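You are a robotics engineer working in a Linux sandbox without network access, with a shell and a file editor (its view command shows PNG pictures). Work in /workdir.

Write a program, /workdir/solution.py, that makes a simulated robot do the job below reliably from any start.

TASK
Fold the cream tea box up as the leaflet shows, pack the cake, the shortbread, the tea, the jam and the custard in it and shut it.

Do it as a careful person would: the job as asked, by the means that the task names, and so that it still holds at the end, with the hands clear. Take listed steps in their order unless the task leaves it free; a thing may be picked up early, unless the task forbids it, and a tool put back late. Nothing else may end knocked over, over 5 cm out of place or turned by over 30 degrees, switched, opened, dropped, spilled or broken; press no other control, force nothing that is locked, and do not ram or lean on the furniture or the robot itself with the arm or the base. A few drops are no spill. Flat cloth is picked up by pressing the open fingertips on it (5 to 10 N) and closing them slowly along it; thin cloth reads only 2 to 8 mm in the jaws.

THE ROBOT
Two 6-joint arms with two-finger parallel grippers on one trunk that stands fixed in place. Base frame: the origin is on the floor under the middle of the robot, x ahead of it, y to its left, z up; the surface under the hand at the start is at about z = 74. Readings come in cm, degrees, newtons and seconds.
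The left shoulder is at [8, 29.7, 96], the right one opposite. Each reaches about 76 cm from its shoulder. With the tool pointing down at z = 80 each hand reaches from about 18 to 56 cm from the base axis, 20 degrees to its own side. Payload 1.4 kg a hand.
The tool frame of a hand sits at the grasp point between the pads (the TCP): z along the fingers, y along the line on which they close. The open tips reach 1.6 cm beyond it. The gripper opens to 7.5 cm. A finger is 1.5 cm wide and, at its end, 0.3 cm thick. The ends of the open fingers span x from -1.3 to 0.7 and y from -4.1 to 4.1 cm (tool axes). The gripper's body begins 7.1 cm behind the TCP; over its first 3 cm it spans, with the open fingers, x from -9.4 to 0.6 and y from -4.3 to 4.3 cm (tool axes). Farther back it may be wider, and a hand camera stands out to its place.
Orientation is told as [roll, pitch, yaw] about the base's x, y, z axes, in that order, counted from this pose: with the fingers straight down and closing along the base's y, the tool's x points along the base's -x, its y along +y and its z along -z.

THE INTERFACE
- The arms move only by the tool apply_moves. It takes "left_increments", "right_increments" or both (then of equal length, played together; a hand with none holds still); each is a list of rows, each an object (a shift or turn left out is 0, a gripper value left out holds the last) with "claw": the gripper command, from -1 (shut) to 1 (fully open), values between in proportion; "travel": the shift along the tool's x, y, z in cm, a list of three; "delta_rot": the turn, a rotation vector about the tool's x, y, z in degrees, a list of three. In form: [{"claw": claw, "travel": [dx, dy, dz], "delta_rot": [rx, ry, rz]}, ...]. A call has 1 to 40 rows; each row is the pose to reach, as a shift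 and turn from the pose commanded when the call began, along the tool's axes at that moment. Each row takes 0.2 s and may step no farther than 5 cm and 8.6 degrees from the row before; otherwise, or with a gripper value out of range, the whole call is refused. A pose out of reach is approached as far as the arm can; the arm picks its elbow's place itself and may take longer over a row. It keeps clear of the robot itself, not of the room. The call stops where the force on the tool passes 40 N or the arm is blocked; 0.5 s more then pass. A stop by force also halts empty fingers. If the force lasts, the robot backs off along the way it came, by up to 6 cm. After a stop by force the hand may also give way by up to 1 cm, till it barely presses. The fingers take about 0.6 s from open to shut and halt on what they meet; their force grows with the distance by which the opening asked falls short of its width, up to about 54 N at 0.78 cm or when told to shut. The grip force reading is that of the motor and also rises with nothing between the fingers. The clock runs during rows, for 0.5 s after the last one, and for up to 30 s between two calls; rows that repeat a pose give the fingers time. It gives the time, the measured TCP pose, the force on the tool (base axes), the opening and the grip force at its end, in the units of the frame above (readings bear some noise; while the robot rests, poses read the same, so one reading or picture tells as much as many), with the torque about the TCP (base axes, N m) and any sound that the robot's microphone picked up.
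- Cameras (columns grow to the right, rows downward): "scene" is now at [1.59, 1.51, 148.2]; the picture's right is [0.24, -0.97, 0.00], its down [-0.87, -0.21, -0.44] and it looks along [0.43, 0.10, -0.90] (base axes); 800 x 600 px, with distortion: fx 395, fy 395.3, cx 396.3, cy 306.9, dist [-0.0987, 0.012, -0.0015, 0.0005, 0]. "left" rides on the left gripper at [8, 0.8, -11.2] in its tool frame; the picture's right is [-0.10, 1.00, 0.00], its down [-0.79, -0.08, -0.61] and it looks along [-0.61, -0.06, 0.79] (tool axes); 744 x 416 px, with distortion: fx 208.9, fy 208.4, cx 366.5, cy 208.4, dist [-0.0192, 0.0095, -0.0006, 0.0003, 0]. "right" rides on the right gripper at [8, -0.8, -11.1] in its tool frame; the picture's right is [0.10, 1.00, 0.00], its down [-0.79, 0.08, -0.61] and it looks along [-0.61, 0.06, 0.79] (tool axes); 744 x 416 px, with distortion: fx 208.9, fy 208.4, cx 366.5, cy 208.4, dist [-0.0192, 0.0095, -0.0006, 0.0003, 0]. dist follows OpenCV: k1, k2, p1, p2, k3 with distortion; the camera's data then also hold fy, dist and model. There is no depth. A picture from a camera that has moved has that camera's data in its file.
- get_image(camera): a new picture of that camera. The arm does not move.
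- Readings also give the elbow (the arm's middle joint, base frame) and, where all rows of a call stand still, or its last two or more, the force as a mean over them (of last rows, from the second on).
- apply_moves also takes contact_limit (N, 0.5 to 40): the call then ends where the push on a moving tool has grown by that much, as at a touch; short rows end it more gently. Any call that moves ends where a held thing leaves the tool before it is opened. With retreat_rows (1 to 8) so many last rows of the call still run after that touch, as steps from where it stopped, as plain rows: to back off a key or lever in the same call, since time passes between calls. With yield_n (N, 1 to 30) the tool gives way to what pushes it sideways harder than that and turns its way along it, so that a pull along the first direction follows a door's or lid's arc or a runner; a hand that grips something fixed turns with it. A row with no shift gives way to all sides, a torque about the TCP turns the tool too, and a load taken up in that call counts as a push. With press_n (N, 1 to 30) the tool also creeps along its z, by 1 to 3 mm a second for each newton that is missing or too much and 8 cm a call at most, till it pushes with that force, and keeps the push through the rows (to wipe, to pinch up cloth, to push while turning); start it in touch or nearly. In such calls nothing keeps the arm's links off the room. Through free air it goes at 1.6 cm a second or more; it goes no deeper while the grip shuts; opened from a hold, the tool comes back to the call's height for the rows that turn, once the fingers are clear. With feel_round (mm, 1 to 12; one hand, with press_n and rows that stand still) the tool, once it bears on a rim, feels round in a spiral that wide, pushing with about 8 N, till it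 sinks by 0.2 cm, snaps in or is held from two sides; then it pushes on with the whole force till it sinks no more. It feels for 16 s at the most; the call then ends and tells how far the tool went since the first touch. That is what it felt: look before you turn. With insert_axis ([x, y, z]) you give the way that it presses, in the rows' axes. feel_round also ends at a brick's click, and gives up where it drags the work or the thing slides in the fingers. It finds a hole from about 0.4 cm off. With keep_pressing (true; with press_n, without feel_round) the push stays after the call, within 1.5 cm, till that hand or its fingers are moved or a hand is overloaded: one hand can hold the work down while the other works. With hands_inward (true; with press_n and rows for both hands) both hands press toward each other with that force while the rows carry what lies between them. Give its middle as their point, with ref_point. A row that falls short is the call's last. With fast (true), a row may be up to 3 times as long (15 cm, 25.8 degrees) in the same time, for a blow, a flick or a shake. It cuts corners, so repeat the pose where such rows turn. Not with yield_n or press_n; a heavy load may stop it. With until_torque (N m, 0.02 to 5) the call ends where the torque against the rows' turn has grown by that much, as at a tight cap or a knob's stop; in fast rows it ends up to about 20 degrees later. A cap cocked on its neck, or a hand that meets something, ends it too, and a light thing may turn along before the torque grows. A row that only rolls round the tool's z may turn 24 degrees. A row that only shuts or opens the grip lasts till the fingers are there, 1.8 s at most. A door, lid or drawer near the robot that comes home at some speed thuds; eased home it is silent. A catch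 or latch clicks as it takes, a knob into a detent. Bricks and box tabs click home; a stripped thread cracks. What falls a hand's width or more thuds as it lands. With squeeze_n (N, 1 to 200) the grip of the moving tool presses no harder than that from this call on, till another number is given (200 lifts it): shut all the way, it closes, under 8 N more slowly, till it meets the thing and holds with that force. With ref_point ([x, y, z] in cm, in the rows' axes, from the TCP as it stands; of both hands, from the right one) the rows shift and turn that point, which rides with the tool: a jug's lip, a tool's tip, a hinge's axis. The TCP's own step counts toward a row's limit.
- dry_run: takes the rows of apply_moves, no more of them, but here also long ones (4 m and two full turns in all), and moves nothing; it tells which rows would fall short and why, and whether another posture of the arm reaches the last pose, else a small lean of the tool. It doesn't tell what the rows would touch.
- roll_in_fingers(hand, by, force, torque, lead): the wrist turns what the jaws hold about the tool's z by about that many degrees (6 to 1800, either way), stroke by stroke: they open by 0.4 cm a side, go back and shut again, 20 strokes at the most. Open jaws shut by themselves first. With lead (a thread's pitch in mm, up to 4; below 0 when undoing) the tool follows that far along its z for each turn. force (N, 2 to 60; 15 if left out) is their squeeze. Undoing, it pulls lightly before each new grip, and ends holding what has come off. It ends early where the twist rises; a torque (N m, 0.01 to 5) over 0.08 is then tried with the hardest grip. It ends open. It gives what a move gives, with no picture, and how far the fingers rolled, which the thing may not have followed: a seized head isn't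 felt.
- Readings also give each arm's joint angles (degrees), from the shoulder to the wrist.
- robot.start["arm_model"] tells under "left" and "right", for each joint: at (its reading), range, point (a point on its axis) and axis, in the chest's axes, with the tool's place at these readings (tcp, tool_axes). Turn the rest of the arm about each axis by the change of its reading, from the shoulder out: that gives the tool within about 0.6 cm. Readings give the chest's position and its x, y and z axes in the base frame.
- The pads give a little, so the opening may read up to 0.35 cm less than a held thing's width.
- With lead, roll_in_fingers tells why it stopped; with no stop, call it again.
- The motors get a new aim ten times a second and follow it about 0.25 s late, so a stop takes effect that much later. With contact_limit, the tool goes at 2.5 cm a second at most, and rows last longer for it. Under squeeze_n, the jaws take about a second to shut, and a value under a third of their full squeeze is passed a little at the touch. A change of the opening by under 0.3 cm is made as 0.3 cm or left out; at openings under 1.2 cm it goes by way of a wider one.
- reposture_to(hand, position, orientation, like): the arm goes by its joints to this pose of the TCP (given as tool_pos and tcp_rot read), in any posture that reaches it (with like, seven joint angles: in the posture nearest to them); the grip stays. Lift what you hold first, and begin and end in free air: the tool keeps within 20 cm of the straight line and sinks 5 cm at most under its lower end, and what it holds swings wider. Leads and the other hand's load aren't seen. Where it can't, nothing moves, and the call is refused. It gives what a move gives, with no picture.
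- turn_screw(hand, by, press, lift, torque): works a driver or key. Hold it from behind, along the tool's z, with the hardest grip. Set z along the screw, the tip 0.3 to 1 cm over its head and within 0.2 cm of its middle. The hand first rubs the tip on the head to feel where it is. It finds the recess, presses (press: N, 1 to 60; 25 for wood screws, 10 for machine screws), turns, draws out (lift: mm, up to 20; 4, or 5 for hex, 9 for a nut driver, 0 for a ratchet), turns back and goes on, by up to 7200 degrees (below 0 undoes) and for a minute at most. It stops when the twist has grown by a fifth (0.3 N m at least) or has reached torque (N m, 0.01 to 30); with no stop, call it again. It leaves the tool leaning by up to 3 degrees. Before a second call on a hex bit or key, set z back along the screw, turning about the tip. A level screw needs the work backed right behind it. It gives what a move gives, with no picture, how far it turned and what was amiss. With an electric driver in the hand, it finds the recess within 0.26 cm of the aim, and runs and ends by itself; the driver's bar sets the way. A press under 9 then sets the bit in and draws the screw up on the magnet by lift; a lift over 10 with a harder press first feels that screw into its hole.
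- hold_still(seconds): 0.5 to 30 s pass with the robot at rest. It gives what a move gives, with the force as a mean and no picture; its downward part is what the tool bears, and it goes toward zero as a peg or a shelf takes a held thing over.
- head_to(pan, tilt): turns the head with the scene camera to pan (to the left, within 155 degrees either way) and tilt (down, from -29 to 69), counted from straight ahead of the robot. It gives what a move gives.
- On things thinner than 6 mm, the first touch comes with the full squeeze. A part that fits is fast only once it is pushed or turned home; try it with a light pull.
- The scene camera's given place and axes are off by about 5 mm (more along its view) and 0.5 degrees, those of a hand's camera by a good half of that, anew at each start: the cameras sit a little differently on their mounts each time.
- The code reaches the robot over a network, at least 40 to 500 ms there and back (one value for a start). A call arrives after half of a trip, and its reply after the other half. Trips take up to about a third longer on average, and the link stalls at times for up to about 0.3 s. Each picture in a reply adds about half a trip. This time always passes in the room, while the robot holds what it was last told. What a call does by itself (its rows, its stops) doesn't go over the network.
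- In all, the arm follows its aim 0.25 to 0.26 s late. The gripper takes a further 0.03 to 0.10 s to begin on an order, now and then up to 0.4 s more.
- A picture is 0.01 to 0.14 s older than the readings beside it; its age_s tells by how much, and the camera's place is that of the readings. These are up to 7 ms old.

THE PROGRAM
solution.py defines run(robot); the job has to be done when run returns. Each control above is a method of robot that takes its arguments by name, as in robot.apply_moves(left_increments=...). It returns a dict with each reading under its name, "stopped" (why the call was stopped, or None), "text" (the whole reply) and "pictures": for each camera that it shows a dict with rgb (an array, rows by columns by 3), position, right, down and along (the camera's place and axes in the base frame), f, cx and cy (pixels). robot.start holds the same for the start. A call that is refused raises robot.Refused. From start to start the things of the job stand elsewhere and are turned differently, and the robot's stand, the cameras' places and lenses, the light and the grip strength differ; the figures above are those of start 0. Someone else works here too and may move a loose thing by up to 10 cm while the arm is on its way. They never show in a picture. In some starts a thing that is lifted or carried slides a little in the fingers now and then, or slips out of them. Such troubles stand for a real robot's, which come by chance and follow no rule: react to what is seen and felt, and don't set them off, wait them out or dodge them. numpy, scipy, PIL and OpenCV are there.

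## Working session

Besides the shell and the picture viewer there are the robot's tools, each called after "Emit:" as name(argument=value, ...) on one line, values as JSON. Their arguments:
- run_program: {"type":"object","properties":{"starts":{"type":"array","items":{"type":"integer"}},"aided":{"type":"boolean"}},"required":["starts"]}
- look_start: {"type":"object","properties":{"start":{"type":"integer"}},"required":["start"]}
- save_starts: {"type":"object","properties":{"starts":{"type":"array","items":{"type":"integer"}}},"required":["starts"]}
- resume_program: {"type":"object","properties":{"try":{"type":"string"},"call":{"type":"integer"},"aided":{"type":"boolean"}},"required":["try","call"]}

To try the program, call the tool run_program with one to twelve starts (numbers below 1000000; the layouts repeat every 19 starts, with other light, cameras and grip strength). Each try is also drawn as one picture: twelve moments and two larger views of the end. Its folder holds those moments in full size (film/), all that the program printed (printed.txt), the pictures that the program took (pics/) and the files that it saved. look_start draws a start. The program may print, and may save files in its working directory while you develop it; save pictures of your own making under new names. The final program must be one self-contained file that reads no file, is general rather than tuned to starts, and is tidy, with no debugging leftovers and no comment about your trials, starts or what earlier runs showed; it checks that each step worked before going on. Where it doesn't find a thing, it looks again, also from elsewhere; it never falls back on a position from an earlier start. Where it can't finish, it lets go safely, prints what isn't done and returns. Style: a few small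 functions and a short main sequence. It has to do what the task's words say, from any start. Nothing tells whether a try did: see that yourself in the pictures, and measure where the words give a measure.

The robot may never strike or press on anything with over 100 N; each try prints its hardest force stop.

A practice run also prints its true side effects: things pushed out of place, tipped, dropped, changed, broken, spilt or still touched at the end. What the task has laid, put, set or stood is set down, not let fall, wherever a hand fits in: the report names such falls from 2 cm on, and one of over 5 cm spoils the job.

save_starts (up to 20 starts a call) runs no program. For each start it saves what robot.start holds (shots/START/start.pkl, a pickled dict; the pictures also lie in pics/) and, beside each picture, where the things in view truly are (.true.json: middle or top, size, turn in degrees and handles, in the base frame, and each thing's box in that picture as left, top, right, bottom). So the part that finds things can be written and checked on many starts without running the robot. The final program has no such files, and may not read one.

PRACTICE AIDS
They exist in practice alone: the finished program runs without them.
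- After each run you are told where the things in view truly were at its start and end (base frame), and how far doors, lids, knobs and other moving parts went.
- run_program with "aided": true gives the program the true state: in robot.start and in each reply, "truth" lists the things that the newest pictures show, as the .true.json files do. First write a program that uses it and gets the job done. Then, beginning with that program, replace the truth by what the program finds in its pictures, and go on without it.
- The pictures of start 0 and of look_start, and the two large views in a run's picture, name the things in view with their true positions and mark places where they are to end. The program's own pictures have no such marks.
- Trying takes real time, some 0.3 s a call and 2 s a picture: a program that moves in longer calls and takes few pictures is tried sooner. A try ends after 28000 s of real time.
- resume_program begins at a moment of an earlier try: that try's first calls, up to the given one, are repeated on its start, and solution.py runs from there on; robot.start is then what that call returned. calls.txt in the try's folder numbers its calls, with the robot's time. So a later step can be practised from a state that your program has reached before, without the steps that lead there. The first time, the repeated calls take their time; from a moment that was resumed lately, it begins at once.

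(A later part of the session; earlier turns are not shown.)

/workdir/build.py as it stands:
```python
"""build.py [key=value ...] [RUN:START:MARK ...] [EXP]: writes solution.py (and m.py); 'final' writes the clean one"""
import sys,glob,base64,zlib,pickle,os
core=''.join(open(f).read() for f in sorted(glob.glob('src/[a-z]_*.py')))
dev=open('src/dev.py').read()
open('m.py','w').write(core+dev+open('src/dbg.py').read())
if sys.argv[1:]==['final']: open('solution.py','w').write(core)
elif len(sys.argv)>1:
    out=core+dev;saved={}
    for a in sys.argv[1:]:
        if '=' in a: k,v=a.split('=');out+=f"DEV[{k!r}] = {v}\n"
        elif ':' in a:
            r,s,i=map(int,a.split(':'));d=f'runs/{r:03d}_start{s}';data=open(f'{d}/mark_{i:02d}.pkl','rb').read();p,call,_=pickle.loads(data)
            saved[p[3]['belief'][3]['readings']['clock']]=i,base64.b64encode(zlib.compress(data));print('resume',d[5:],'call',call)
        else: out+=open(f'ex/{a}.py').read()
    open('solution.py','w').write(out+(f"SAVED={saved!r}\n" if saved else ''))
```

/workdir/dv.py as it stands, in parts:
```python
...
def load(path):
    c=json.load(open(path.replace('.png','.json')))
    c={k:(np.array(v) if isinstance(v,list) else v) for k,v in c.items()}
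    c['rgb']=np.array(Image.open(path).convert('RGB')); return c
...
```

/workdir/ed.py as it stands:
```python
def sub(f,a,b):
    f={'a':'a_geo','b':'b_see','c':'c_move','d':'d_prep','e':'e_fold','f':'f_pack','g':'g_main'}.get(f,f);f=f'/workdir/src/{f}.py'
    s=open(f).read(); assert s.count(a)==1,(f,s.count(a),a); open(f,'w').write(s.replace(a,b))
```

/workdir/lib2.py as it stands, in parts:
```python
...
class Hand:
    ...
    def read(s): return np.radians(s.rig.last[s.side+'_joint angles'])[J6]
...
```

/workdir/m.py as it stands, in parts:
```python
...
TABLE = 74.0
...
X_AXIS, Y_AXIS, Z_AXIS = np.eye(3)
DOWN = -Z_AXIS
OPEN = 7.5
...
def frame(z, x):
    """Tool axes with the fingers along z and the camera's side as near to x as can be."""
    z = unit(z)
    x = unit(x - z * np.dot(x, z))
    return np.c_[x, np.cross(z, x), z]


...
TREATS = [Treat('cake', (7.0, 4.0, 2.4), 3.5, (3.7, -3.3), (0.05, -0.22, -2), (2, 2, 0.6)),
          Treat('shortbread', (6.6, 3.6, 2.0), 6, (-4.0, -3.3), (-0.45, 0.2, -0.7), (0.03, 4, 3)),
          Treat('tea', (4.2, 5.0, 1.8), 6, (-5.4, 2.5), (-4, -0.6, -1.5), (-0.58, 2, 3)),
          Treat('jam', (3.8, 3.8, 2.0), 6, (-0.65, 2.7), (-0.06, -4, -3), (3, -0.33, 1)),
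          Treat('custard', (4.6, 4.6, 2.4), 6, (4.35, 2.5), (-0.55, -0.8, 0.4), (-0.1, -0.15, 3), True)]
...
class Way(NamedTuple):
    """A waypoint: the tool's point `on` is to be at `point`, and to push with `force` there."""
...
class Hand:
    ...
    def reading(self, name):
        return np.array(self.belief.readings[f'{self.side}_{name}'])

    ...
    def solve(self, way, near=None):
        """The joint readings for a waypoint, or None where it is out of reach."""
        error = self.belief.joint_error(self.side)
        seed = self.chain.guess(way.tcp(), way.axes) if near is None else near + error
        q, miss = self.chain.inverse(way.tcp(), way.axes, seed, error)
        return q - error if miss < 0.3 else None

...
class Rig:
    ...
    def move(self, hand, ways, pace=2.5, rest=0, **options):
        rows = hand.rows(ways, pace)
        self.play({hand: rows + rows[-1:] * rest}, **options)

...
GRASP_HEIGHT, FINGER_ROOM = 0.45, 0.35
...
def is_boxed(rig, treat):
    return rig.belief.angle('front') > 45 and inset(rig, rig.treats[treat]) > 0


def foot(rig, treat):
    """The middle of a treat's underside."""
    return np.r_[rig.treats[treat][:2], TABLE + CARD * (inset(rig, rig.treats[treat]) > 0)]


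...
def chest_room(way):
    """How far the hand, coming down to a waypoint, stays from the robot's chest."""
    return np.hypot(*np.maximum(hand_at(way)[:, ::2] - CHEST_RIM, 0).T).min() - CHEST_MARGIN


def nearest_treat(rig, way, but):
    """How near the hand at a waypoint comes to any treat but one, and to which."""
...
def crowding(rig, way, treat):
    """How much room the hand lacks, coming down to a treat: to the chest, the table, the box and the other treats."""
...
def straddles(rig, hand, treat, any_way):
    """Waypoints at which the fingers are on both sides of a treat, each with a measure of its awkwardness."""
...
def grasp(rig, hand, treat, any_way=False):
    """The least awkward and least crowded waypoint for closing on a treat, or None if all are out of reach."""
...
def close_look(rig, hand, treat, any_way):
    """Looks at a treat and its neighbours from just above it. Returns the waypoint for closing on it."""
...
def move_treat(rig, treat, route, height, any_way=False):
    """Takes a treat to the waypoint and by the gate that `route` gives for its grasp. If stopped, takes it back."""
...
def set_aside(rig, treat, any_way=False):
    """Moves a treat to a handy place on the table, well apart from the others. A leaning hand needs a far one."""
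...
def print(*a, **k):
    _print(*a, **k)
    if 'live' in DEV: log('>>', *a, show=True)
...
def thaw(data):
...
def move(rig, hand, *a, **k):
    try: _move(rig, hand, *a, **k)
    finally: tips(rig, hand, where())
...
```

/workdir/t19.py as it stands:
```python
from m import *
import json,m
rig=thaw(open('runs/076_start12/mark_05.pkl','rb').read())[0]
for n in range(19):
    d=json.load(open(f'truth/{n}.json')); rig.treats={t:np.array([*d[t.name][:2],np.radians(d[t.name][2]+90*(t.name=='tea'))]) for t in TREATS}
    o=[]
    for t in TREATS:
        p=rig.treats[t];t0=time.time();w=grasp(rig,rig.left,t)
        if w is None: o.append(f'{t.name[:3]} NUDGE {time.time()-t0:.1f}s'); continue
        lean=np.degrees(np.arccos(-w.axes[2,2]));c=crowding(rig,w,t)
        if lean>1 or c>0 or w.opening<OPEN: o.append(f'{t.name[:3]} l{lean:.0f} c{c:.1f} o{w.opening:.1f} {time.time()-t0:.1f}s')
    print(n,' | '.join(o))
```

```bash
cd /workdir; grep -v "^#\|  look" runs/083_start54/moves.log | sed -n 1,40p | cut -c1-200; cat truth/16.json; grep -n "def hand_shape" -A16 src/*.py; python3 - <<'E'
import json
for n in range(19):
    d=json.load(open(f'truth/{n}.json'))
    print(n,[(k,v) for k,v in d.items() if k in('cake','shortbread','tea','jam','custard') and v[0]<28.5])
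E
```

```text
1 park+2 l aim [31.5 24.1 22.7] tips [31.5 27.8 22.7] [31.5 20.3 22.7] F [0. 0. 0.] w 7.5 0.0 | [28.1 -14.9 -6.] cak [54.6 18.5 75.2] sho [38.5 10.9 75.] tea [22. 13.4 74.9] jam [34.5 18.1 75.] cus [3
4 park+2 r aim [26.8 -5.3 24.7] tips [26.8 -1.5 24.7] [26.9 -9. 24.7] F [-2. -0. -2.] w 7.5 0.1 |
27 close_look+5 l aim [-9. 27.1 6.6] tips [-5.1 26.5 5.5] [-12.2 27.5 7.7] F [3. 1. -2.] w 7.5 0.1 |
28 close_look+5 l aim [-9. 27.1 6.6] tips [-5.3 26.5 5.5] [-12.4 27.4 7.8] F [3. 0. -0.] w 7.5 0.1 |
29 close_look+5 l aim [-9. 27.1 6.6] tips [-5.8 26.7 5.4] [-12.8 27.6 7.8] F [-1. 1. 1.] w 7.5 0.1 |
30 close_look+5 l aim [-9. 27.1 6.6] tips [-5.5 26.7 5.4] [-12.6 27.6 7.7] F [-0. 0. 2.] w 7.5 0.1 |
33 pick+8 l aim [-9.5 26.8 2.9] tips [-6.8 26.5 1.8] [-12.6 27.2 4.1] F [-0. 1. 1.] w 6.29 0.0 |
34 pick+8 l aim [-9.5 26.8 1.4] tips [-6.9 26.5 0.3] [-12.7 27.2 2.6] F [1. 3. 6.] w 6.29 0.1 |
35 pick+12 l aim [-9.5 26.8 1.4] tips [-9. 26.1 1.9] F [4. 1. 8.] w 0.07 5.2 | tea [20. 13.6 74.9] 
>> Stopped while trying to set the tea aside: the fingers are empty
36 let_go+7 l aim [-9.5 26.8 12.] tips [-8.5 26.2 11.9] [-9.9 26.4 12.4] F [-0. 1. -3.] w 1.54 0.1 | tea [19.6 13.6 74.9] 
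37 let_go+7 r aim [-2. -33.4 24.] tips [-2.6 -30. 24.4] [-1.8 -37.4 24.5] F [-0. 0. -2.] w 7.5 0.1 |
 !! 42 close_look+5 left hand out of reach: row 14 (row 14: the arm would meet the robot's body; short by 1.8 cm and 8.0 degrees)
>> Stopped while trying to set the tea aside: out of reach
43 let_go+7 l aim [-10.2 29.5 12.] tips [-6.8 29.8 10.5] [-13.8 29.4 13.1] F [-0. 1. -2.] w 7.48 0.0 |
44 let_go+7 r aim [-2.1 -33.7 24.5] tips [-2.6 -30. 24.5] [-1.7 -37.4 24.6] F [-0. 0. -1.] w 7.5 0.1 |
45 park+2 l aim [-10.2 29.5 18.] tips [-6.5 29.6 16.5] [-13.5 29.3 19.1] F [-0. -0. -2.] w 7.48 0.1 |
 !! 51 close_look+5 left hand out of reach: row 14 (row 14: the arm would meet the robot's body; short by 1.6 cm and 7.0 degrees)
>> Stopped while trying to set the tea aside: out of reach
52 let_go+7 l aim [-10.3 29.3 12.] tips [-6.7 29.3 10.4] [-13.7 29.2 13.1] F [-1. 1. -2.] w 7.48 0.0 |
53 let_go+7 r aim [-2.1 -33.7 24.6] tips [-2.5 -30. 24.5] [-1.7 -37.4 24.6] F [-1. 0. -1.] w 7.5 0.0 |
54 park+2 l aim [-10.3 29.3 18.] tips [-6.7 29.4 16.6] [-13.7 29.3 19.3] F [-0. -0. -3.] w 7.48 0.2 |
 !! 60 close_look+5 left hand out of reach: row 14 (row 14: the arm would meet the robot's body; short by 1.6 cm and 8.0 degrees)
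>> Stopped while trying to set the tea aside: out of reach
61 let_go+7 l aim [-10.3 29.4 12.] tips [-6.7 29.3 10.4] [-13.7 29.3 13.] F [-0. -0. -2.] w 7.48 0.0 |
62 let_go+7 r aim [-2.1 -33.7 24.6] tips [-2.5 -29.9 24.6] [-1.6 -37.4 24.7] F [-2. 1. -2.] w 7.5 0.1 |
63 park+2 l aim [-10.3 29.4 18.] tips [-6.5 29.2 16.4] [-13.5 29.2 19.] F [0. 1. -2.] w 7.48 0.0 |
 !! 69 close_look+5 left hand out of reach: row 15 (row 15: the arm would meet the robot's body; short by 1.8 cm and 8.0 degrees)
>> Stopped while trying to set the tea aside: out of reach
70 let_go+7 l aim [-10.4 29.6 12.] tips [-6.7 29.5 10.4] [-13.6 29.6 13.1] F [-0. -1. -2.] w 7.48 0.0 |
71 let_go+7 r aim [-2. -33.7 24.7] tips [-2.4 -30. 24.7] [-1.5 -37.4 24.8] F [-2. 2. -3.] w 7.5 0.1 |
72 park+2 l aim [-10.4 29.6 18.] tips [-6.5 29.5 16.4] [-13.5 29.6 19.1] F [-0. -1. -3.] w 7.48 0.0 |
 !! 78 close_look+5 left hand out of reach: row 14 (row 14: the arm would meet the robot's body; short by 1.6 cm and 7.0 degrees)
>> Stopped while trying to set the tea aside: out of reach
79 let_go+7 l aim [-10.3 29.4 12.] tips [-6.7 29.3 10.4] [-13.7 29.3 13.1] F [1. 1. -3.] w 7.48 0.0 |
80 let_go+7 r aim [-1.9 -33.7 24.8] tips [-2.3 -30. 24.8] [-1.4 -37.4 24.9] F [-1. 0. -2.] w 7.5 0.1 |
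81 park+2 l aim [-10.3 29.4 18.] tips [-6.4 29.3 16.6] [-13.5 29.3 19.2] F [0. -0. -1.] w 7.48 0.1 |
87 let_go+7 l aim [-1.6 42.5 18.] tips [-1.5 46.1 18.] [-1.4 38.6 18.] F [-1. -1. 0.] w 7.48 0.0 |
88 let_go+7 r aim [-1.9 -33.7 24.8] tips [-2.3 -30. 24.8] [-1.4 -37.4 24.9] F [-0. -0. 0.] w 7.5 0.1 |
>> Gave up: could not set the tea aside. Not done: get ready, fold tray, crease lid, pack, shut
{"cake": [54.6, 18.5, 78.0], "shortbread": [38.5, 10.9, -24.0], "tea": [22.0, 13.4, -13.0], "jam": [34.5, 18.1, -138.0], "custard": [32.5, 29.8, 160.0], "box": [28.1, -14.9, -6.0], "near": 20.0, "left": 50.0}src/a_geo.py:119:def hand_shape(opening):
src/a_geo.py-120-    """The corners of the hand's convex parts, in tool axes."""
src/a_geo.py-121-    parts = []
src/a_geo.py-122-    for sign in (1, -1):
src/a_geo.py-123-        blade = np.vstack([block((-0.6, 0.6), (0, 0.3), [1.6]), block((-3.4, 0.6), (0, 1.4), [-1.6]),
src/a_geo.py-124-                           block((-5.6, 0.6), (0, 2.6), [-3.8]), block((-5.6, 0.6), (0, 3.0), [-5.5])])
src/a_geo.py-125-        root = np.vstack([block((-9.4, 0.6), (0, 3.6), (-7.1, -5.4)), block([-5.6], (0, 2.6), [-3.8])])
src/a_geo.py-126-        parts += [(part + [0, opening / 2, 0]) * [1, sign, 1] for part in (blade, root)]
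src/a_geo.py-127-    return parts + [block((-9.4, 0.6), (-4.3, 4.3), (-10.1, -7.1)), block((-7.6, -1.4), (-3, 3), (-20, -10.1)),
src/a_geo.py-128-                    block((-1.4, 10), (-2.2, 2.2), (-14.2, -10.6))]
src/a_geo.py-129-
src/a_geo.py-130-
src/a_geo.py-131-# ---------------------------------------------------------------- the blank
src/a_geo.py-132-
src/a_geo.py-133-def both_halves(half):
src/a_geo.py-134-    return half + [(-x, y) for x, y in half[::-1]]
src/a_geo.py-135-
0 [('custard', [20.8, 15.1, -172.0])]
1 [('tea', [21.9, 7.5, -141.0])]
2 [('shortbread', [26.8, 9.7, 113.0]), ('custard', [27.2, -0.9, -121.0])]
3 [('jam', [26.5, 11.3, -34.0])]
4 [('cake', [25.2, 30.5, -166.0]), ('tea', [25.9, 16.0, 123.0])]
5 []
6 []
7 []
8 []
9 [('cake', [24.3, 31.7, 40.0])]
10 []
11 []
12 [('cake', [28.0, 19.8, 87.0]), ('jam', [27.2, 11.1, -2.0])]
13 []
14 [('tea', [25.9, 15.7, 72.0])]
15 [('shortbread', [23.2, 19.6, 3.0])]
16 [('tea', [22.0, 13.4, -13.0])]
17 [('tea', [25.7, 1.8, 9.0]), ('jam', [27.1, 13.5, -6.0])]
18 []
```

```bash
cd /workdir; for d in runs/*_start{16,35,54,73,1,20,39,58}; do [ -f $d/moves.log ] && { echo $d; grep -m1 -B1 -A1 " pick+1[0-9] " $d/moves.log | cut -c1-150; }; done 2>/dev/null | tail -32
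cat > t38.py <<'E'
from m import *
import json,m,sys
rig=thaw(open('runs/076_start12/mark_05.pkl','rb').read())[0]
for n,name,dx in ((16,'tea',0),(16,'tea',-2.4),(1,'tea',0),(0,'custard',0)):
    d=json.load(open(f'truth/{n}.json')); rig.treats={t:np.array([*d[t.name][:2],np.radians(d[t.name][2]+90*(t.name=='tea'))]) for t in TREATS}
    t=next(t for t in TREATS if t.name==name); rig.treats[t][0]+=dx
    best={}
    for cost,w in straddles(rig,rig.left,t,True):
        top=w.point[2]-TABLE+abs(w.axes[2,1])*2.5
        if top>t.size[2]-0.4: continue
        c=cost+crowding(rig,w,t)
        k=int(round(np.degrees(np.arctan2(*(np.cross(w.axes[:,1],Z_AXIS))[1::-1]))/30)*30)
        if c<best.get(k,(9,))[0] and rig.left.solve(w) is not None: best[k]=(c,w)
    print(n,name,dx)
    for k,(c,w) in sorted(best.items(),key=lambda kv:kv[1][0])[:4]:
        print('  ',k,f'c{c:.2f} chest{chest_room(w):.1f} o{w.opening:.1f}',(w.axes[:,2]*10).round(1),(w.axes[:,0]*10).round(1))
E
OMP_NUM_THREADS=1 python3 t38.py
```

```text
runs/076_start16
32 pick+4 l aim [-2.9 30.9 4.3] tips [0.7 30.4 4.3] [-6.8 31.3 4.3] F [0. 0. 2.] w 7.49 0.1 |
35 pick+13 l aim [-2.7 30.8 4.] tips [1.2 30.2 4.1] [-6.2 31.1 4.] F [0. -0. 0.] w 7.49 0.1 |
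36 pick+13 l aim [-2.7 30.8 4.] tips [0.8 30.5 3.9] [-6.6 31.4 4.] F [0. -0. 2.] w 7.49 0.1 |
runs/082_start54
43 pick+8 l aim [-2.4 25.4 0.4] tips [1.2 24.7 0.5] [-6.2 26.1 0.5] F [-1. 0. 3.] w 7.5 0.0 |
44 pick+12 l aim [-2.4 25.4 0.4] tips [0.1 24.9 0.4] [-4.7 25.8 0.4] F [0. 2. 4.] w 4.93 6.6 | tea [28.8 10.7 74.9] 
45 put+12 l aim [-2.4 25.4 4.2] tips [0.9 24.3 4.8] [-3.9 25.2 4.6] F [-0. -0. -2.] w 4.93 7.3 | tea [29.4 10. 79.] tilt2
runs/083_start54
34 pick+8 l aim [-9.5 26.8 1.4] tips [-6.9 26.5 0.3] [-12.7 27.2 2.6] F [1. 3. 6.] w 6.29 0.1 |
35 pick+12 l aim [-9.5 26.8 1.4] tips [-9. 26.1 1.9] F [4. 1. 8.] w 0.07 5.2 | tea [20. 13.6 74.9] 
>> Stopped while trying to set the tea aside: the fingers are empty
runs/072_start1
41 pick+4 l aim [-12.5 29.7 4.3] tips [-9.4 31.7 4.2] [-15.5 27.4 4.1] F [2. -4. -1.] w 7.5 0.1 |
44 pick+13 l aim [-12.8 30.2 2.] tips [-10.3 33. 1.9] [-15.9 28.1 1.9] F [-0. -1. 2.] w 7.5 0.0 |
45 pick+13 l aim [-12.8 30.2 0.5] tips [-10. 32.7 0.6] [-15.7 27.8 0.6] F [0. -1. 2.] w 7.5 0.1 |
runs/075_start20
28 pick+4 l aim [-12.5 29.6 4.6] tips [-9.7 32.1 4.4] [-15.3 27.1 4.8] F [3. -2. -2.] w 7.51 0.1 |
31 pick+13 l aim [-13. 30.5 2.4] tips [-10.3 33. 1.8] [-15.9 28.1 3.] F [-0. 0. 2.] w 7.51 0.0 |
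32 pick+13 l aim [-13. 30.5 0.9] tips [-10.2 33. 0.3] [-15.8 28. 1.5] F [-1. -1. 2.] w 7.51 0.0 |
runs/076_start20
32 pick+4 l aim [-9.9 23.3 4.3] tips [-7.1 25.8 4.5] [-12.6 20.7 4.5] F [3. -4. -2.] w 7.51 0.1 |
35 pick+13 l aim [-10.1 23.6 4.] tips [-7.3 26.1 4.] [-12.9 21.1 4.] F [2. -2. -0.] w 7.51 0.0 |
36 pick+14 l aim [-10.1 23.6 2.] tips [-7.5 26.2 2.] [-13. 21.2 2.] F [-1. -0. 1.] w 7.51 0.0 |
runs/079_start39
32 pick+8 l aim [-12.9 30.1 0.7] tips [-10.7 32.1 0.7] [-15.4 28. 0.7] F [0. 0. 2.] w 6.29 0.0 |
33 pick+12 l aim [-12.9 30.1 0.7] tips [-11.2 31.7 0.5] [-14.8 28.5 0.6] F [-0. 0. 3.] w 4.89 9.6 |
34 put+10 l aim [-12.9 30.1 4.4] tips [-10.5 31. 4.2] [-14.2 27.8 4.2] F [-0. 0. -2.] w 4.89 9.1 | tea [22.3 6.8 78.6] tilt1
runs/083_start58
33 pick+8 l aim [-13. 30.6 0.8] tips [-10.8 32.9 0.7] [-15.4 28.7 1.3] F [-1. 0. 2.] w 6.31 0.0 |
34 pick+12 l aim [-13. 30.6 0.8] tips [-11.3 32.5 0.6] [-14.9 29.1 1.1] F [-0. 0. 2.] w 5.02 6.4 |
35 put+12 l aim [-13. 30.6 4.6] tips [-10.7 31.9 4.6] [-14.4 28.5 5.1] F [-0. 0. -1.] w 5.02 6.6 | tea [22.5 7. 79.] tilt2
16 tea 0
   0 c0.21 chest1.8 o7.5 [-1.5  0.4 -9.9] [-9.6  2.2  1.6]
   -90 c2.35 chest0.4 o6.3 [-2.2 -5.9 -7.7] [ 1.1  7.7 -6.2]
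16 tea -2.4
   0 c0.27 chest1.9 o7.5 [-2.   0.5 -9.8] [-9.5  2.2  2.1]
   -90 c4.12 chest-2.5 o7.5 [  0.  -0. -10.] [2.2 9.7 0. ]
1 tea 0
   30 c0.33 chest1.5 o7.5 [-1.2 -1.  -9.9] [-7.7 -6.2  1.6]
   -60 c0.65 chest1.4 o6.3 [-1.9  2.4 -9.5] [-6.   7.4  3.1]
   -150 c1.29 chest1.3 o7.5 [-6.  -4.4 -6.7] [ 5.   4.5 -7.4]
0 custard 0
   -30 c0.22 chest1.8 o7.5 [-1.5  0.6 -9.9] [-9.2  3.7  1.6]
   0 c0.23 chest1.8 o7.5 [-1.6  0.2 -9.9] [-9.8  1.2  1.6]
   30 c0.28 chest1.8 o7.5 [-1.4 -0.6 -9.9] [-9.1 -3.9  1.6]
   -60 c1.41 chest0.8 o5.9 [-2.5  3.2 -9.1] [-5.6  7.2  4.1]
```

```bash
cd /workdir; cp -r src src_old83; python3 - <<'E'
from ed import sub
sub('d','''        width = treat.size[heading % 180 == 0]
        if along @ out > -0.35 and width < 6.8:
            for pitch, roll in np.radians(list(itertools.product(range(-24, 55, 3), rolls))):
                axes = frame(DOWN + np.tan(pitch) * along + np.tan(roll) * across, -along)
                lean = abs(pitch) + 2.2 * abs(roll)
                tips = point + 0.75 * (lean * Z_AXIS + pitch * along)
                for opening in {OPEN, min(OPEN, width + 1.3)}:
                    yield lean + 0.45 / (opening - width) - 0.1 * along @ out, Way(tips, axes, opening)
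''','''        width = treat.size[heading % 180 == 0]
        cost = 0.25 * (width != treat.size[1]) - 0.1 * along @ out
        for pitch, roll in np.radians(list(itertools.product(range(-24, 55, 3), rolls))):
            lean = abs(pitch) + 2.2 * abs(roll)
            overlap = treat.size[2] - GRASP_HEIGHT - 0.75 * lean - abs(roll) * width / 2
            if along @ out > -0.35 and width < 6.8 and overlap > 0.4:
                axes = frame(DOWN + np.tan(pitch) * along + np.tan(roll) * across, -along)
                tips = point + 0.75 * (lean * Z_AXIS + pitch * along)
                for opening in {OPEN, min(OPEN, width + 1.3)}:
                    yield cost + lean + 0.45 / (opening - width), Way(tips, axes, opening)
''')
sub('d','def grasp(rig, hand, treat, any_way=False):','def grasp(rig, hand, treat, any_way):')
sub('d','''def pick(rig, hand, treat, any_way):
    """Closes on a treat, after moving a neighbour that is in the way. Returns that waypoint, for the treat's foot."""
    way = close_look(rig, hand, treat, any_way)
    apart, neighbour = nearest_treat(rig, way, treat)
    if apart < FINGER_ROOM and not any_way and not is_boxed(rig, neighbour):
        set_aside(rig, neighbour, any_way=True)
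''','''def close_on(rig, hand, way, treat):
    """Shuts the fingers on a treat. They may overshoot a touch, so they feel for a soft one by ever smaller gaps."""
    def close(opening, rest):
        hand.opening = opening
        rig.move(hand, [way._replace(opening=opening)], rest=rest, squeeze_n=treat.squeeze)
        return hand.reading('gripper_force')

    for gap in np.arange(0.4, -0.3, -0.04) if treat.squeeze < SOFT else ():
        close(treat.size[1] + gap + 0.5, 2)
        if close(treat.size[1] + gap, 2) > treat.squeeze:
            break
    close(0, 8)


def pick(rig, hand, treat, any_way, make_room):
    """Closes on a treat, after moving a neighbour that is in the way. Returns that waypoint, for the treat's foot."""
    way = close_look(rig, hand, treat, any_way)
    apart, neighbour = nearest_treat(rig, way, treat)
    if make_room and apart < FINGER_ROOM and not is_boxed(rig, neighbour):
        set_aside(rig, neighbour, make_room=False)
''')
sub('d','''    hand.opening = 0
    rig.move(hand, [way._replace(opening=0)], rest=8, squeeze_n=treat.squeeze)
''','''    close_on(rig, hand, way, treat)
''')
sub('d','def move_treat(rig, treat, route, height, any_way=False):','def move_treat(rig, treat, route, height, any_way=False, make_room=True):')
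sub('d','start = pick(rig, rig.left, treat, any_way)','start = pick(rig, rig.left, treat, any_way, make_room)')
sub('d','def set_aside(rig, treat, any_way=False):','def set_aside(rig, treat, make_room=True):')
sub('d','move_treat(rig, treat, route, 3.8, any_way)','move_treat(rig, treat, route, 3.8, True, make_room)')
sub('d','GRASP_HEIGHT, FINGER_ROOM = 0.45, 0.35','GRASP_HEIGHT, FINGER_ROOM, SOFT = 0.45, 0.35, 4')
sub('b',"(7.0, 4.0, 2.4), 3.5,","(7.0, 4.0, 2.4), 2,")
E
python3 build.py; sed -i 's/w=grasp(rig,rig.left,t)/w=grasp(rig,rig.left,t,True)/; s/if lean>1 or c>0 or w.opening<OPEN: o.append(f.{t.name\[:3\]} l/x=abs(w.axes[:,1]@turn(Z_AXIS*p[2])[:,0])>.7 and not t.is_round()\n        if lean>1 or c>0 or w.opening<OPEN or x: o.append(f'"'"'{t.name[:3]}{"X"*int(x)} l/' t19.py; OMP_NUM_THREADS=1 python3 t19.py
```

```text
0 cus l9 c0.0 o7.5 0.0s
1 cak l21 c0.0 o7.5 0.5s | teaX l9 c0.0 o7.5 0.1s
2 tea l7 c0.0 o7.5 0.5s
3 cus l45 c0.0 o7.5 5.2s
4 cak l6 c0.0 o7.5 0.0s | tea l3 c0.0 o7.5 0.0s
5 cak l15 c0.0 o7.5 0.2s | cus l51 c1.0 o7.5 6.4s
6 cak l6 c0.0 o7.5 0.5s | shoX l18 c0.0 o7.5 1.3s | cus l6 c0.0 o7.5 0.1s
7 sho l39 c0.0 o7.5 1.9s | teaX l0 c0.0 o7.5 0.0s
8 cak l18 c0.0 o7.5 0.3s
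9 cak l6 c0.0 o7.5 0.0s
10 shoX l33 c0.0 o7.5 4.9s | tea l3 c0.0 o7.5 0.0s
11 sho l24 c0.4 o4.9 2.1s
12 cus l27 c0.0 o7.5 3.1s
13 cak l12 c0.0 o7.5 0.1s | sho l30 c0.0 o7.5 1.0s
14 tea l3 c0.0 o7.5 0.0s
15 sho l9 c0.0 o7.5 0.0s | jam l15 c0.0 o7.5 1.0s
16 teaX l9 c0.0 o7.5 0.0s
17 cak l15 c0.0 o7.5 0.2s
18 cak l12 c0.0 o7.5 0.1s | teaX l0 c0.0 o7.5 0.0s
```

```bash
cd /workdir; sed 's/rig.left,t,True/rig.left,t,False/; s/in range(19)/in (1,6,7,10,16,18)/' t19.py > t19b.py; OMP_NUM_THREADS=1 python3 t19b.py; for n in 6 10 7 18; do cat truth/$n.json; echo; done
```

```text
1 cak l21 c0.0 o7.5 0.5s | tea l18 c0.1 o6.3 0.1s
6 cak l6 c0.0 o7.5 0.5s | sho l19 c0.7 o4.9 1.1s | cus l6 c0.0 o7.5 0.1s
7 sho l39 c0.0 o7.5 1.9s | tea l21 c0.1 o7.5 0.0s
10 sho l42 c0.3 o7.5 4.3s | tea l3 c0.0 o7.5 0.0s
16 tea l39 c1.1 o6.3 0.1s
18 cak l12 c0.0 o7.5 0.2s | tea l3 c0.0 o6.3 0.0s
{"cake": [59.2, 16.5, -120.0], "shortbread": [54.1, 6.3, 3.0], "tea": [46.9, 18.9, -174.0], "jam": [38.0, 13.2, 6.0], "custard": [50.8, 12.2, -87.0], "box": [41.8, -16.9, -5.0], "near": 21.0, "left": 44.0}
{"cake": [53.9, 15.2, -110.0], "shortbread": [62.6, 8.1, 43.0], "tea": [48.0, 6.6, 102.0], "jam": [37.3, 3.1, 55.0], "custard": [38.2, 12.0, 160.0], "box": [44.5, -21.6, 7.0], "near": 25.0, "left": 33.0}
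{"cake": [52.2, 27.4, 39.0], "shortbread": [61.7, 10.5, 109.0], "tea": [34.5, 14.9, 125.0], "jam": [43.3, 13.2, 170.0], "custard": [32.3, 23.3, 76.0], "box": [48.2, -12.0, -4.0], "near": 28, "left": 48}
{"cake": [56.4, 14.0, 160.0], "shortbread": [34.6, 22.5, 28.0], "tea": [47.9, 10.2, -163.0], "jam": [47.2, 28.4, 112.0], "custard": [35.6, 12.3, -70.0], "box": [45.8, -19.4, 6.0], "near": 21.0, "left": 44.0}
```

```bash
cd /workdir; python3 - <<'E'
from ed import sub
sub('d',"cost = 0.25 * (width != treat.size[1]) - 0.1 * along @ out","cost = (width != treat.size[1]) / (OPEN - width) - 0.1 * along @ out")
E
python3 build.py;  sed -i 's/rig.left,t,False/rig.left,t,True/' t19b.py; OMP_NUM_THREADS=1 python3 t19b.py; python3 build.py cheat=0 stop=6
```

```text
1 cak l21 c0.0 o7.5 0.4s | teaX l9 c0.0 o7.5 0.1s
6 cak l6 c0.0 o7.5 0.5s | sho l19 c0.7 o4.9 1.1s | cus l6 c0.0 o7.5 0.1s
7 sho l39 c0.0 o7.5 1.8s | teaX l0 c0.0 o7.5 0.0s
10 sho l42 c0.3 o7.5 4.0s | tea l3 c0.0 o7.5 0.0s
16 teaX l9 c0.0 o7.5 0.0s
18 cak l12 c0.0 o7.5 0.1s | tea l3 c0.0 o6.3 0.0s
```

Emit:
run_program(starts=[54,73,58,68,7], aided=true)

```text
start 54: the program ran to its end; ended at 160 s after 103 calls; force stops 0; side effects: none; picture: runs/088_start54/film.png
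truly, at the start (base frame, cm): cream tea box middle [28.1, -14.9, 74.1], turned 174.0 degrees; cake middle [54.6, 18.5, 75.2], turned 78.0 degrees; cream tea box inside top [28.1, -15.1, 74.3], turned 174.0 degrees; shortbread middle [38.5, 10.9, 75.0], turned -24.0 degrees; tea middle [22.0, 13.4, 74.9], turned -13.0 degrees; jam middle [34.5, 18.1, 75.0], turned -138.0 degrees; custard middle [32.5, 29.8, 75.2], turned 160.0 degrees; cream tea box front wall middle [29.3, -4.2, 74.1], turned to -0.0 degrees (shut 90.0, open 0.0); cream tea box wall top middle [29.6, -1.2, 74.1], turned to -0.0 degrees (shut 90.0, open 0.0); cream tea box inner wall middle [29.9, 1.7, 74.1], turned to -0.0 degrees (shut 90.0, open 0.0); cream tea box right front ear middle [17.1, -2.9, 74.1], turned to -0.0 degrees (shut 90.0, open 0.0); cream tea box right side middle [15.9, -13.6, 74.1], turned to -0.0 degrees (shut 90.0, open 0.0); cream tea box left front ear middle [41.5, -5.6, 74.1], turned to -0.0 degrees (shut 90.0, open 0.0); cream tea box left side middle [40.4, -16.3, 74.1], turned to 0.0 degrees (shut 90.0, open 0.0); cream tea box back wall middle [27.0, -25.7, 74.1], turned to -0.0 degrees (shut 90.0, open 0.0); cream tea box right back ear middle [14.7, -24.3, 74.1], turned to 0.0 degrees (shut 90.0, open 0.0)
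truly, at the end (base frame, cm): cream tea box middle [28.1, -14.9, 74.1], turned 174.0 degrees; cake middle [42.2, 36.5, 75.2], turned -168.0 degrees; cream tea box inside top [28.1, -15.1, 74.3], turned 174.0 degrees; shortbread middle [42.9, 28.6, 75.0], turned -1.0 degrees; tea middle [31.4, 37.8, 74.9], turned 21.0 degrees; jam middle [34.5, 18.1, 75.0], turned -138.0 degrees; custard middle [32.5, 29.8, 75.2], turned 160.0 degrees; cream tea box lid flap middle [24.8, -45.7, 74.1], turned to 0.0 degrees (shut 90.0, open 0.0); cream tea box lid middle [25.8, -35.9, 74.1], turned to 0.0 degrees (shut 90.0, open 0.0); cream tea box right lid wing middle [14.6, -35.0, 74.1], turned to 0.0 degrees (shut 90.0, open 0.0); cream tea box left lid wing middle [37.0, -37.5, 74.1], turned to 0.0 degrees (shut 90.0, open 0.0); cream tea box back wall middle [27.0, -25.7, 74.1], turned to -0.0 degrees (shut 90.0, open 0.0); cream tea box right back ear middle [14.7, -24.3, 74.1], turned to 0.0 degrees (shut 90.0, open 0.0); cream tea box left back ear middle [39.2, -26.9, 74.1], turned to 0.0 degrees (shut 90.0, open 0.0); cream tea box right side middle [15.9, -13.6, 74.1], turned to -0.0 degrees (shut 90.0, open 0.0)
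truly, parts that move: cream tea box front wall turns from 90 (shut) to 0 (open) degrees: -0 at the start, -0 to -0 on the way, -0 at the end; cream tea box wall top turns from 90 (shut) to 0 (open) degrees: -0 at the start, -0 to -0 on the way, -0 at the end; cream tea box inner wall turns from 90 (shut) to 0 (open) degrees: -0 at the start, -0 to -0 on the way, -0 at the end; cream tea box right front ear turns from 90 (shut) to 0 (open) degrees: -0 at the start, -0 to -0 on the way, -0 at the end; cream tea box right side turns from 90 (shut) to 0 (open) degrees: -0 at the start, -0 to -0 on the way, -0 at the end; cream tea box left front ear turns from 90 (shut) to 0 (open) degrees: -0 at the start, -0 to -0 on the way, -0 at the end; cream tea box left side turns from 90 (shut) to 0 (open) degrees: 0 at the start, 0 to 0 on the way, 0 at the end; cream tea box back wall turns from 90 (shut) to 0 (open) degrees: -0 at the start, -0 to -0 on the way, -0 at the end

start 73: the program ran to its end; ended at 190 s after 104 calls; force stops 0; side effects: none; picture: runs/088_start73/film.png
truly, at the start (base frame, cm): cream tea box middle [28.1, -14.9, 74.1], turned 174.0 degrees; cake middle [54.6, 18.5, 75.2], turned 78.0 degrees; cream tea box inside top [28.1, -15.1, 74.3], turned 174.0 degrees; shortbread middle [38.5, 10.9, 75.0], turned -24.0 degrees; tea middle [22.0, 13.4, 74.9], turned -13.0 degrees; jam middle [34.5, 18.1, 75.0], turned -138.0 degrees; custard middle [32.5, 29.8, 75.2], turned 160.0 degrees; cream tea box front wall middle [29.3, -4.2, 74.1], turned to -0.0 degrees (shut 90.0, open 0.0); cream tea box wall top middle [29.6, -1.2, 74.1], turned to -0.0 degrees (shut 90.0, open 0.0); cream tea box inner wall middle [29.9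, 1.7, 74.1], turned to -0.0 degrees (shut 90.0, open 0.0); cream tea box right front ear middle [17.1, -2.9, 74.1], turned to -0.0 degrees (shut 90.0, open 0.0); cream tea box right side middle [15.9, -13.6, 74.1], turned to -0.0 degrees (shut 90.0, open 0.0); cream tea box left front ear middle [41.5, -5.6, 74.1], turned to -0.0 degrees (shut 90.0, open 0.0); cream tea box left side middle [40.4, -16.3, 74.1], turned to 0.0 degrees (shut 90.0, open 0.0); cream tea box back wall middle [27.0, -25.7, 74.1], turned to -0.0 degrees (shut 90.0, open 0.0); cream tea box right back ear middle [14.7, -24.3, 74.1], turned to 0.0 degrees (shut 90.0, open 0.0)
truly, at the end (base frame, cm): cream tea box middle [28.1, -14.9, 74.1], turned 174.0 degrees; cake middle [40.6, 36.3, 75.2], turned 14.0 degrees; cream tea box inside top [28.1, -15.1, 74.3], turned 174.0 degrees; shortbread middle [42.3, 28.3, 75.0], turned 0.0 degrees; tea middle [30.9, 37.4, 74.9], turned 21.0 degrees; jam middle [34.5, 18.1, 75.0], turned -138.0 degrees; custard middle [32.5, 29.8, 75.2], turned 160.0 degrees; cream tea box lid flap middle [24.8, -45.7, 74.1], turned to 0.0 degrees (shut 90.0, open 0.0); cream tea box lid middle [25.8, -35.9, 74.1], turned to 0.0 degrees (shut 90.0, open 0.0); cream tea box right lid wing middle [14.6, -35.0, 74.1], turned to 0.0 degrees (shut 90.0, open 0.0); cream tea box left lid wing middle [37.0, -37.5, 74.1], turned to 0.0 degrees (shut 90.0, open 0.0); cream tea box back wall middle [27.0, -25.7, 74.1], turned to -0.0 degrees (shut 90.0, open 0.0); cream tea box right back ear middle [14.7, -24.3, 74.1], turned to 0.0 degrees (shut 90.0, open 0.0); cream tea box left back ear middle [39.2, -26.9, 74.1], turned to 0.0 degrees (shut 90.0, open 0.0); cream tea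 box right side middle [15.9, -13.6, 74.1], turned to -0.0 degrees (shut 90.0, open 0.0)
truly, parts that move: cream tea box front wall turns from 90 (shut) to 0 (open) degrees: -0 at the start, -0 to -0 on the way, -0 at the end; cream tea box wall top turns from 90 (shut) to 0 (open) degrees: -0 at the start, -0 to -0 on the way, -0 at the end; cream tea box inner wall turns from 90 (shut) to 0 (open) degrees: -0 at the start, -0 to -0 on the way, -0 at the end; cream tea box right front ear turns from 90 (shut) to 0 (open) degrees: -0 at the start, -0 to -0 on the way, -0 at the end; cream tea box right side turns from 90 (shut) to 0 (open) degrees: -0 at the start, -0 to -0 on the way, -0 at the end; cream tea box left front ear turns from 90 (shut) to 0 (open) degrees: -0 at the start, -0 to -0 on the way, -0 at the end; cream tea box left side turns from 90 (shut) to 0 (open) degrees: 0 at the start, 0 to 0 on the way, 0 at the end; cream tea box back wall turns from 90 (shut) to 0 (open) degrees: -0 at the start, -0 to -0 on the way, -0 at the end

start 58: the program ran to its end; ended at 180 s after 118 calls; force stops 0; side effects: none; picture: runs/088_start58/film.png
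truly, at the start (base frame, cm): cream tea box middle [33.1, -22.9, 74.1], turned 177.0 degrees; cake middle [52.2, -2.5, 75.2], turned -24.0 degrees; cream tea box inside top [33.1, -23.1, 74.3], turned 177.0 degrees; shortbread middle [36.6, 24.0, 75.0], turned -44.0 degrees; tea middle [21.9, 7.5, 74.9], turned -141.0 degrees; jam middle [31.8, 7.8, 75.0], turned -10.0 degrees; custard middle [41.8, 1.2, 75.2], turned -22.0 degrees; cream tea box front wall middle [33.6, -12.1, 74.1], turned to -0.0 degrees (shut 90.0, open 0.0); cream tea box right side middle [20.8, -22.3, 74.1], turned to 0.0 degrees (shut 90.0, open 0.0); cream tea box right front ear middle [21.3, -11.6, 74.1], turned to -0.0 degrees (shut 90.0, open 0.0); cream tea box inner wall middle [33.9, -6.2, 74.1], turned to -0.0 degrees (shut 90.0, open 0.0); cream tea box wall top middle [33.8, -9.1, 74.1], turned to -0.0 degrees (shut 90.0, open 0.0); cream tea box back wall middle [32.5, -33.7, 74.1], turned to -0.0 degrees (shut 90.0, open 0.0); cream tea box right back ear middle [20.3, -33.1, 74.1], turned to 0.0 degrees (shut 90.0, open 0.0); cream tea box left side middle [45.4, -23.5, 74.1], turned to 0.0 degrees (shut 90.0, open 0.0); cream tea box left front ear middle [45.9, -12.8, 74.1], turned to -0.0 degrees (shut 90.0, open 0.0)
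truly, at the end (base frame, cm): cream tea box middle [33.1, -22.9, 74.1], turned 177.0 degrees; cake middle [51.1, 29.3, 75.2], turned -2.0 degrees; cream tea box inside top [33.1, -23.1, 74.3], turned 177.0 degrees; shortbread middle [36.6, 24.0, 75.0], turned -44.0 degrees; tea middle [29.0, 29.5, 74.9], turned 179.0 degrees; jam middle [43.4, 30.1, 75.0], turned 33.0 degrees; custard middle [45.4, 24.0, 75.2], turned 53.0 degrees; cream tea box right lid wing middle [20.8, -43.8, 74.1], turned to 0.0 degrees (shut 90.0, open 0.0); cream tea box lid middle [32.0, -44.0, 74.1], turned to 0.0 degrees (shut 90.0, open 0.0); cream tea box lid flap middle [31.6, -53.9, 74.1], turned to 0.0 degrees (shut 90.0, open 0.0); cream tea box right back ear middle [20.3, -33.1, 74.1], turned to 0.0 degrees (shut 90.0, open 0.0); cream tea box back wall middle [32.5, -33.7, 74.1], turned to -0.0 degrees (shut 90.0, open 0.0); cream tea box left lid wing middle [43.3, -44.9, 74.1], turned to 0.0 degrees (shut 90.0, open 0.0); cream tea box right side middle [20.8, -22.3, 74.1], turned to 0.0 degrees (shut 90.0, open 0.0); cream tea box left back ear middle [44.8, -34.3, 74.1], turned to 0.0 degrees (shut 90.0, open 0.0); cream tea box left side middle [45.4, -23.5, 74.1], turned to 0.0 degrees (shut 90.0, open 0.0)
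truly, parts that move: cream tea box front wall turns from 90 (shut) to 0 (open) degrees: -0 at the start, -0 to -0 on the way, -0 at the end; cream tea box right side turns from 90 (shut) to 0 (open) degrees: 0 at the start, 0 to 0 on the way, 0 at the end; cream tea box right front ear turns from 90 (shut) to 0 (open) degrees: -0 at the start, -0 to -0 on the way, -0 at the end; cream tea box inner wall turns from 90 (shut) to 0 (open) degrees: -0 at the start, -0 to -0 on the way, -0 at the end; cream tea box wall top turns from 90 (shut) to 0 (open) degrees: -0 at the start, -0 to -0 on the way, -0 at the end; cream tea box back wall turns from 90 (shut) to 0 (open) degrees: -0 at the start, -0 to -0 on the way, -0 at the end; cream tea box right back ear turns from 90 (shut) to 0 (open) degrees: 0 at the start, 0 to 0 on the way, 0 at the end; cream tea box left side turns from 90 (shut) to 0 (open) degrees: 0 at the start, 0 to 0 on the way, 0 at the end

start 68: the program ran to its end; ended at 276 s after 159 calls; force stops 0; side effects: none; picture: runs/088_start68/film.png
truly, at the start (base frame, cm): cream tea box middle [40.7, -27.3, 74.1], turned 164.0 degrees; cake middle [35.2, 6.7, 75.2], turned 151.0 degrees; cream tea box inside top [40.6, -27.4, 74.3], turned 164.0 degrees; shortbread middle [56.6, 3.1, 75.0], turned 117.0 degrees; tea middle [30.9, -2.9, 74.9], turned -91.0 degrees; jam middle [40.1, 17.2, 75.0], turned 150.0 degrees; custard middle [49.4, 2.5, 75.2], turned 7.0 degrees; cream tea box right front ear middle [31.8, -13.6, 74.1], turned to -0.0 degrees (shut 90.0, open 0.0); cream tea box right side middle [28.8, -23.9, 74.1], turned to 0.0 degrees (shut 90.0, open 0.0); cream tea box front wall middle [43.7, -16.9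, 74.1], turned to -0.0 degrees (shut 90.0, open 0.0); cream tea box wall top middle [44.5, -14.0, 74.1], turned to -0.0 degrees (shut 90.0, open 0.0); cream tea box inner wall middle [45.3, -11.2, 74.1], turned to -0.0 degrees (shut 90.0, open 0.0); cream tea box right back ear middle [25.9, -34.2, 74.1], turned to 0.0 degrees (shut 90.0, open 0.0); cream tea box back wall middle [37.7, -37.7, 74.1], turned to -0.0 degrees (shut 90.0, open 0.0); cream tea box left front ear middle [55.5, -20.3, 74.1], turned to -0.0 degrees (shut 90.0, open 0.0); cream tea box left side middle [52.5, -30.7, 74.1], turned to 0.0 degrees (shut 90.0, open 0.0)
truly, at the end (base frame, cm): cream tea box middle [40.7, -27.3, 74.1], turned 164.0 degrees; cake middle [40.0, 29.8, 75.2], turned -179.0 degrees; cream tea box inside top [40.6, -27.4, 74.3], turned 164.0 degrees; shortbread middle [47.8, 20.7, 75.0], turned 168.0 degrees; tea middle [32.9, 20.5, 74.9], turned -109.0 degrees; jam middle [29.5, 29.7, 75.0], turned 164.0 degrees; custard middle [50.0, 29.8, 75.2], turned 128.0 degrees; cream tea box right lid wing middle [24.0, -44.8, 74.1], turned to 0.0 degrees (shut 90.0, open 0.0); cream tea box lid middle [34.9, -47.6, 74.1], turned to 0.0 degrees (shut 90.0, open 0.0); cream tea box lid flap middle [32.2, -57.1, 74.1], turned to 0.0 degrees (shut 90.0, open 0.0); cream tea box right back ear middle [25.9, -34.2, 74.1], turned to 0.0 degrees (shut 90.0, open 0.0); cream tea box back wall middle [37.7, -37.7, 74.1], turned to -0.0 degrees (shut 90.0, open 0.0); cream tea box left lid wing middle [45.6, -51.0, 74.1], turned to 0.0 degrees (shut 90.0, open 0.0); cream tea box right side middle [28.8, -23.9, 74.1], turned to 0.0 degrees (shut 90.0, open 0.0); cream tea box left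 back ear middle [49.6, -41.0, 74.1], turned to 0.0 degrees (shut 90.0, open 0.0); cream tea box left side middle [52.5, -30.7, 74.1], turned to 0.0 degrees (shut 90.0, open 0.0)
truly, parts that move: cream tea box right front ear turns from 90 (shut) to 0 (open) degrees: -0 at the start, -0 to -0 on the way, -0 at the end; cream tea box right side turns from 90 (shut) to 0 (open) degrees: 0 at the start, 0 to 0 on the way, 0 at the end; cream tea box front wall turns from 90 (shut) to 0 (open) degrees: -0 at the start, -0 to -0 on the way, -0 at the end; cream tea box wall top turns from 90 (shut) to 0 (open) degrees: -0 at the start, -0 to -0 on the way, -0 at the end; cream tea box inner wall turns from 90 (shut) to 0 (open) degrees: -0 at the start, -0 to -0 on the way, -0 at the end; cream tea box right back ear turns from 90 (shut) to 0 (open) degrees: 0 at the start, 0 to 0 on the way, 0 at the end; cream tea box back wall turns from 90 (shut) to 0 (open) degrees: -0 at the start, -0 to -0 on the way, -0 at the end; cream tea box left front ear turns from 90 (shut) to 0 (open) degrees: -0 at the start, -0 to -0 on the way, -0 at the end
Stopped while trying to set the tea aside: the tea is not where it was seen

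start 7: the program ran to its end; ended at 161 s after 89 calls; force stops 0; side effects: none; picture: runs/088_start7/film.png
truly, at the start (base frame, cm): cream tea box middle [48.2, -12.0, 74.1], turned 176.0 degrees; cake middle [52.2, 27.4, 75.2], turned 39.0 degrees; cream tea box inside top [48.2, -12.2, 74.3], turned 176.0 degrees; shortbread middle [61.7, 10.5, 75.0], turned 109.0 degrees; tea middle [34.5, 14.9, 74.9], turned 125.0 degrees; jam middle [43.3, 13.2, 75.0], turned 170.0 degrees; custard middle [32.3, 23.3, 75.2], turned 76.0 degrees; cream tea box right side middle [35.9, -11.1, 74.1], turned to 0.0 degrees (shut 90.0, open 0.0); cream tea box right back ear middle [35.1, -21.8, 74.1], turned to 0.0 degrees (shut 90.0, open 0.0); cream tea box right front ear middle [36.7, -0.4, 74.1], turned to -0.0 degrees (shut 90.0, open 0.0); cream tea box back wall middle [47.4, -22.8, 74.1], turned to -0.0 degrees (shut 90.0, open 0.0); cream tea box front wall middle [49.0, -1.2, 74.1], turned to -0.0 degrees (shut 90.0, open 0.0); cream tea box wall top middle [49.2, 1.8, 74.1], turned to -0.0 degrees (shut 90.0, open 0.0); cream tea box right lid wing middle [35.4, -32.6, 74.1], turned to 0.0 degrees (shut 90.0, open 0.0); cream tea box inner wall middle [49.4, 4.7, 74.1], turned to -0.0 degrees (shut 90.0, open 0.0); cream tea box lid middle [46.6, -33.1, 74.1], turned to 0.0 degrees (shut 90.0, open 0.0)
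truly, at the end (base frame, cm): cream tea box middle [48.2, -12.0, 74.1], turned 176.0 degrees; cake middle [52.2, 27.4, 75.2], turned 39.0 degrees; cream tea box inside top [48.2, -12.2, 74.3], turned 176.0 degrees; shortbread middle [50.1, 36.8, 75.0], turned -172.0 degrees; tea middle [30.6, 32.5, 74.9], turned -174.0 degrees; jam middle [40.4, 30.6, 75.0], turned -160.0 degrees; custard middle [32.3, 23.3, 75.2], turned 76.0 degrees; cream tea box right lid wing middle [35.4, -32.6, 74.1], turned to 0.0 degrees (shut 90.0, open 0.0); cream tea box lid flap middle [45.9, -42.9, 74.1], turned to 0.0 degrees (shut 90.0, open 0.0); cream tea box lid middle [46.6, -33.1, 74.1], turned to 0.0 degrees (shut 90.0, open 0.0); cream tea box right back ear middle [35.1, -21.8, 74.1], turned to 0.0 degrees (shut 90.0, open 0.0); cream tea box back wall middle [47.4, -22.8, 74.1], turned to -0.0 degrees (shut 90.0, open 0.0); cream tea box left lid wing middle [57.8, -34.2, 74.1], turned to 0.0 degrees (shut 90.0, open 0.0)
truly, parts that move: cream tea box right side turns from 90 (shut) to 0 (open) degrees: 0 at the start, 0 to 0 on the way, 0 at the end; cream tea box right back ear turns from 90 (shut) to 0 (open) degrees: 0 at the start, 0 to 0 on the way, 0 at the end; cream tea box right front ear turns from 90 (shut) to 0 (open) degrees: -0 at the start, -0 to -0 on the way, -0 at the end; cream tea box back wall turns from 90 (shut) to 0 (open) degrees: -0 at the start, -0 to -0 on the way, -0 at the end; cream tea box front wall turns from 90 (shut) to 0 (open) degrees: -0 at the start, -0 to -0 on the way, -0 at the end; cream tea box wall top turns from 90 (shut) to 0 (open) degrees: -0 at the start, -0 to -0 on the way, -0 at the end; cream tea box right lid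 wing turns from 90 (shut) to 0 (open) degrees: 0 at the start, 0 to 0 on the way, 0 at the end; cream tea box inner wall turns from 90 (shut) to 0 (open) degrees: -0 at the start, -0 to -0 on the way, -0 at the end
```

```bash
cd /workdir; for s in 54 73 58 68 7; do echo == $s; grep " close_on+\| close+" runs/088_start$s/moves.log | sed -E 's/.* w (\S+) (\S+) .*/\1\/\2/' | tr '\n' ' '; echo; grep -c "!!" runs/088_start$s/moves.log; done
```

```text
== 54
4.18/3.8 3.54/6.9 4.73/0.1 4.33/0.0 4.84/0.1 4.44/0.0 4.84/0.1 4.14/0.1 4.73/0.1 4.33/0.0 4.73/0.1 4.05/0.1 4.73/0.1 4.05/0.0 4.64/0.1 4.25/0.0 4.64/0.0 3.96/1.5 4.58/0.1 3.94/3.9 3.94/3.7 
0
== 73
4.13/7.6 3.52/7.1 4.8/0.0 4.42/0.0 4.9/0.0 4.19/0.1 4.8/0.1 4.42/0.1 4.8/0.0 4.1/0.0 4.7/0.1 4.1/0.1 4.7/0.0 4.03/1.5 4.61/0.0 4.22/0.0 4.61/0.1 3.97/3.3 3.97/3.8 
0
== 58
4.14/6.2 3.72/4.7 4.33/6.2 4.79/0.3 4.41/0.3 4.9/0.1 4.22/0.5 4.83/0.1 4.18/2.5 4.14/2.3 
1
== 68
3.7/4.7 4.81/0.2 4.4/0.1 4.81/0.1 4.4/0.0 4.81/0.1 4.22/0.1 4.81/0.1 4.14/1.3 4.74/0.1 4.03/0.4 4.74/0.1 4.03/0.2 4.66/0.1 4.03/0.2 4.66/0.0 4.03/0.5 4.55/0.1 4.14/0.1 4.55/0.2 3.92/4.3 3.92/4.6 4.96/4.3 4.4/4.0 3.51/6.7 
0
== 7
4.12/6.9 3.72/5.3 3.53/7.4 
0
```

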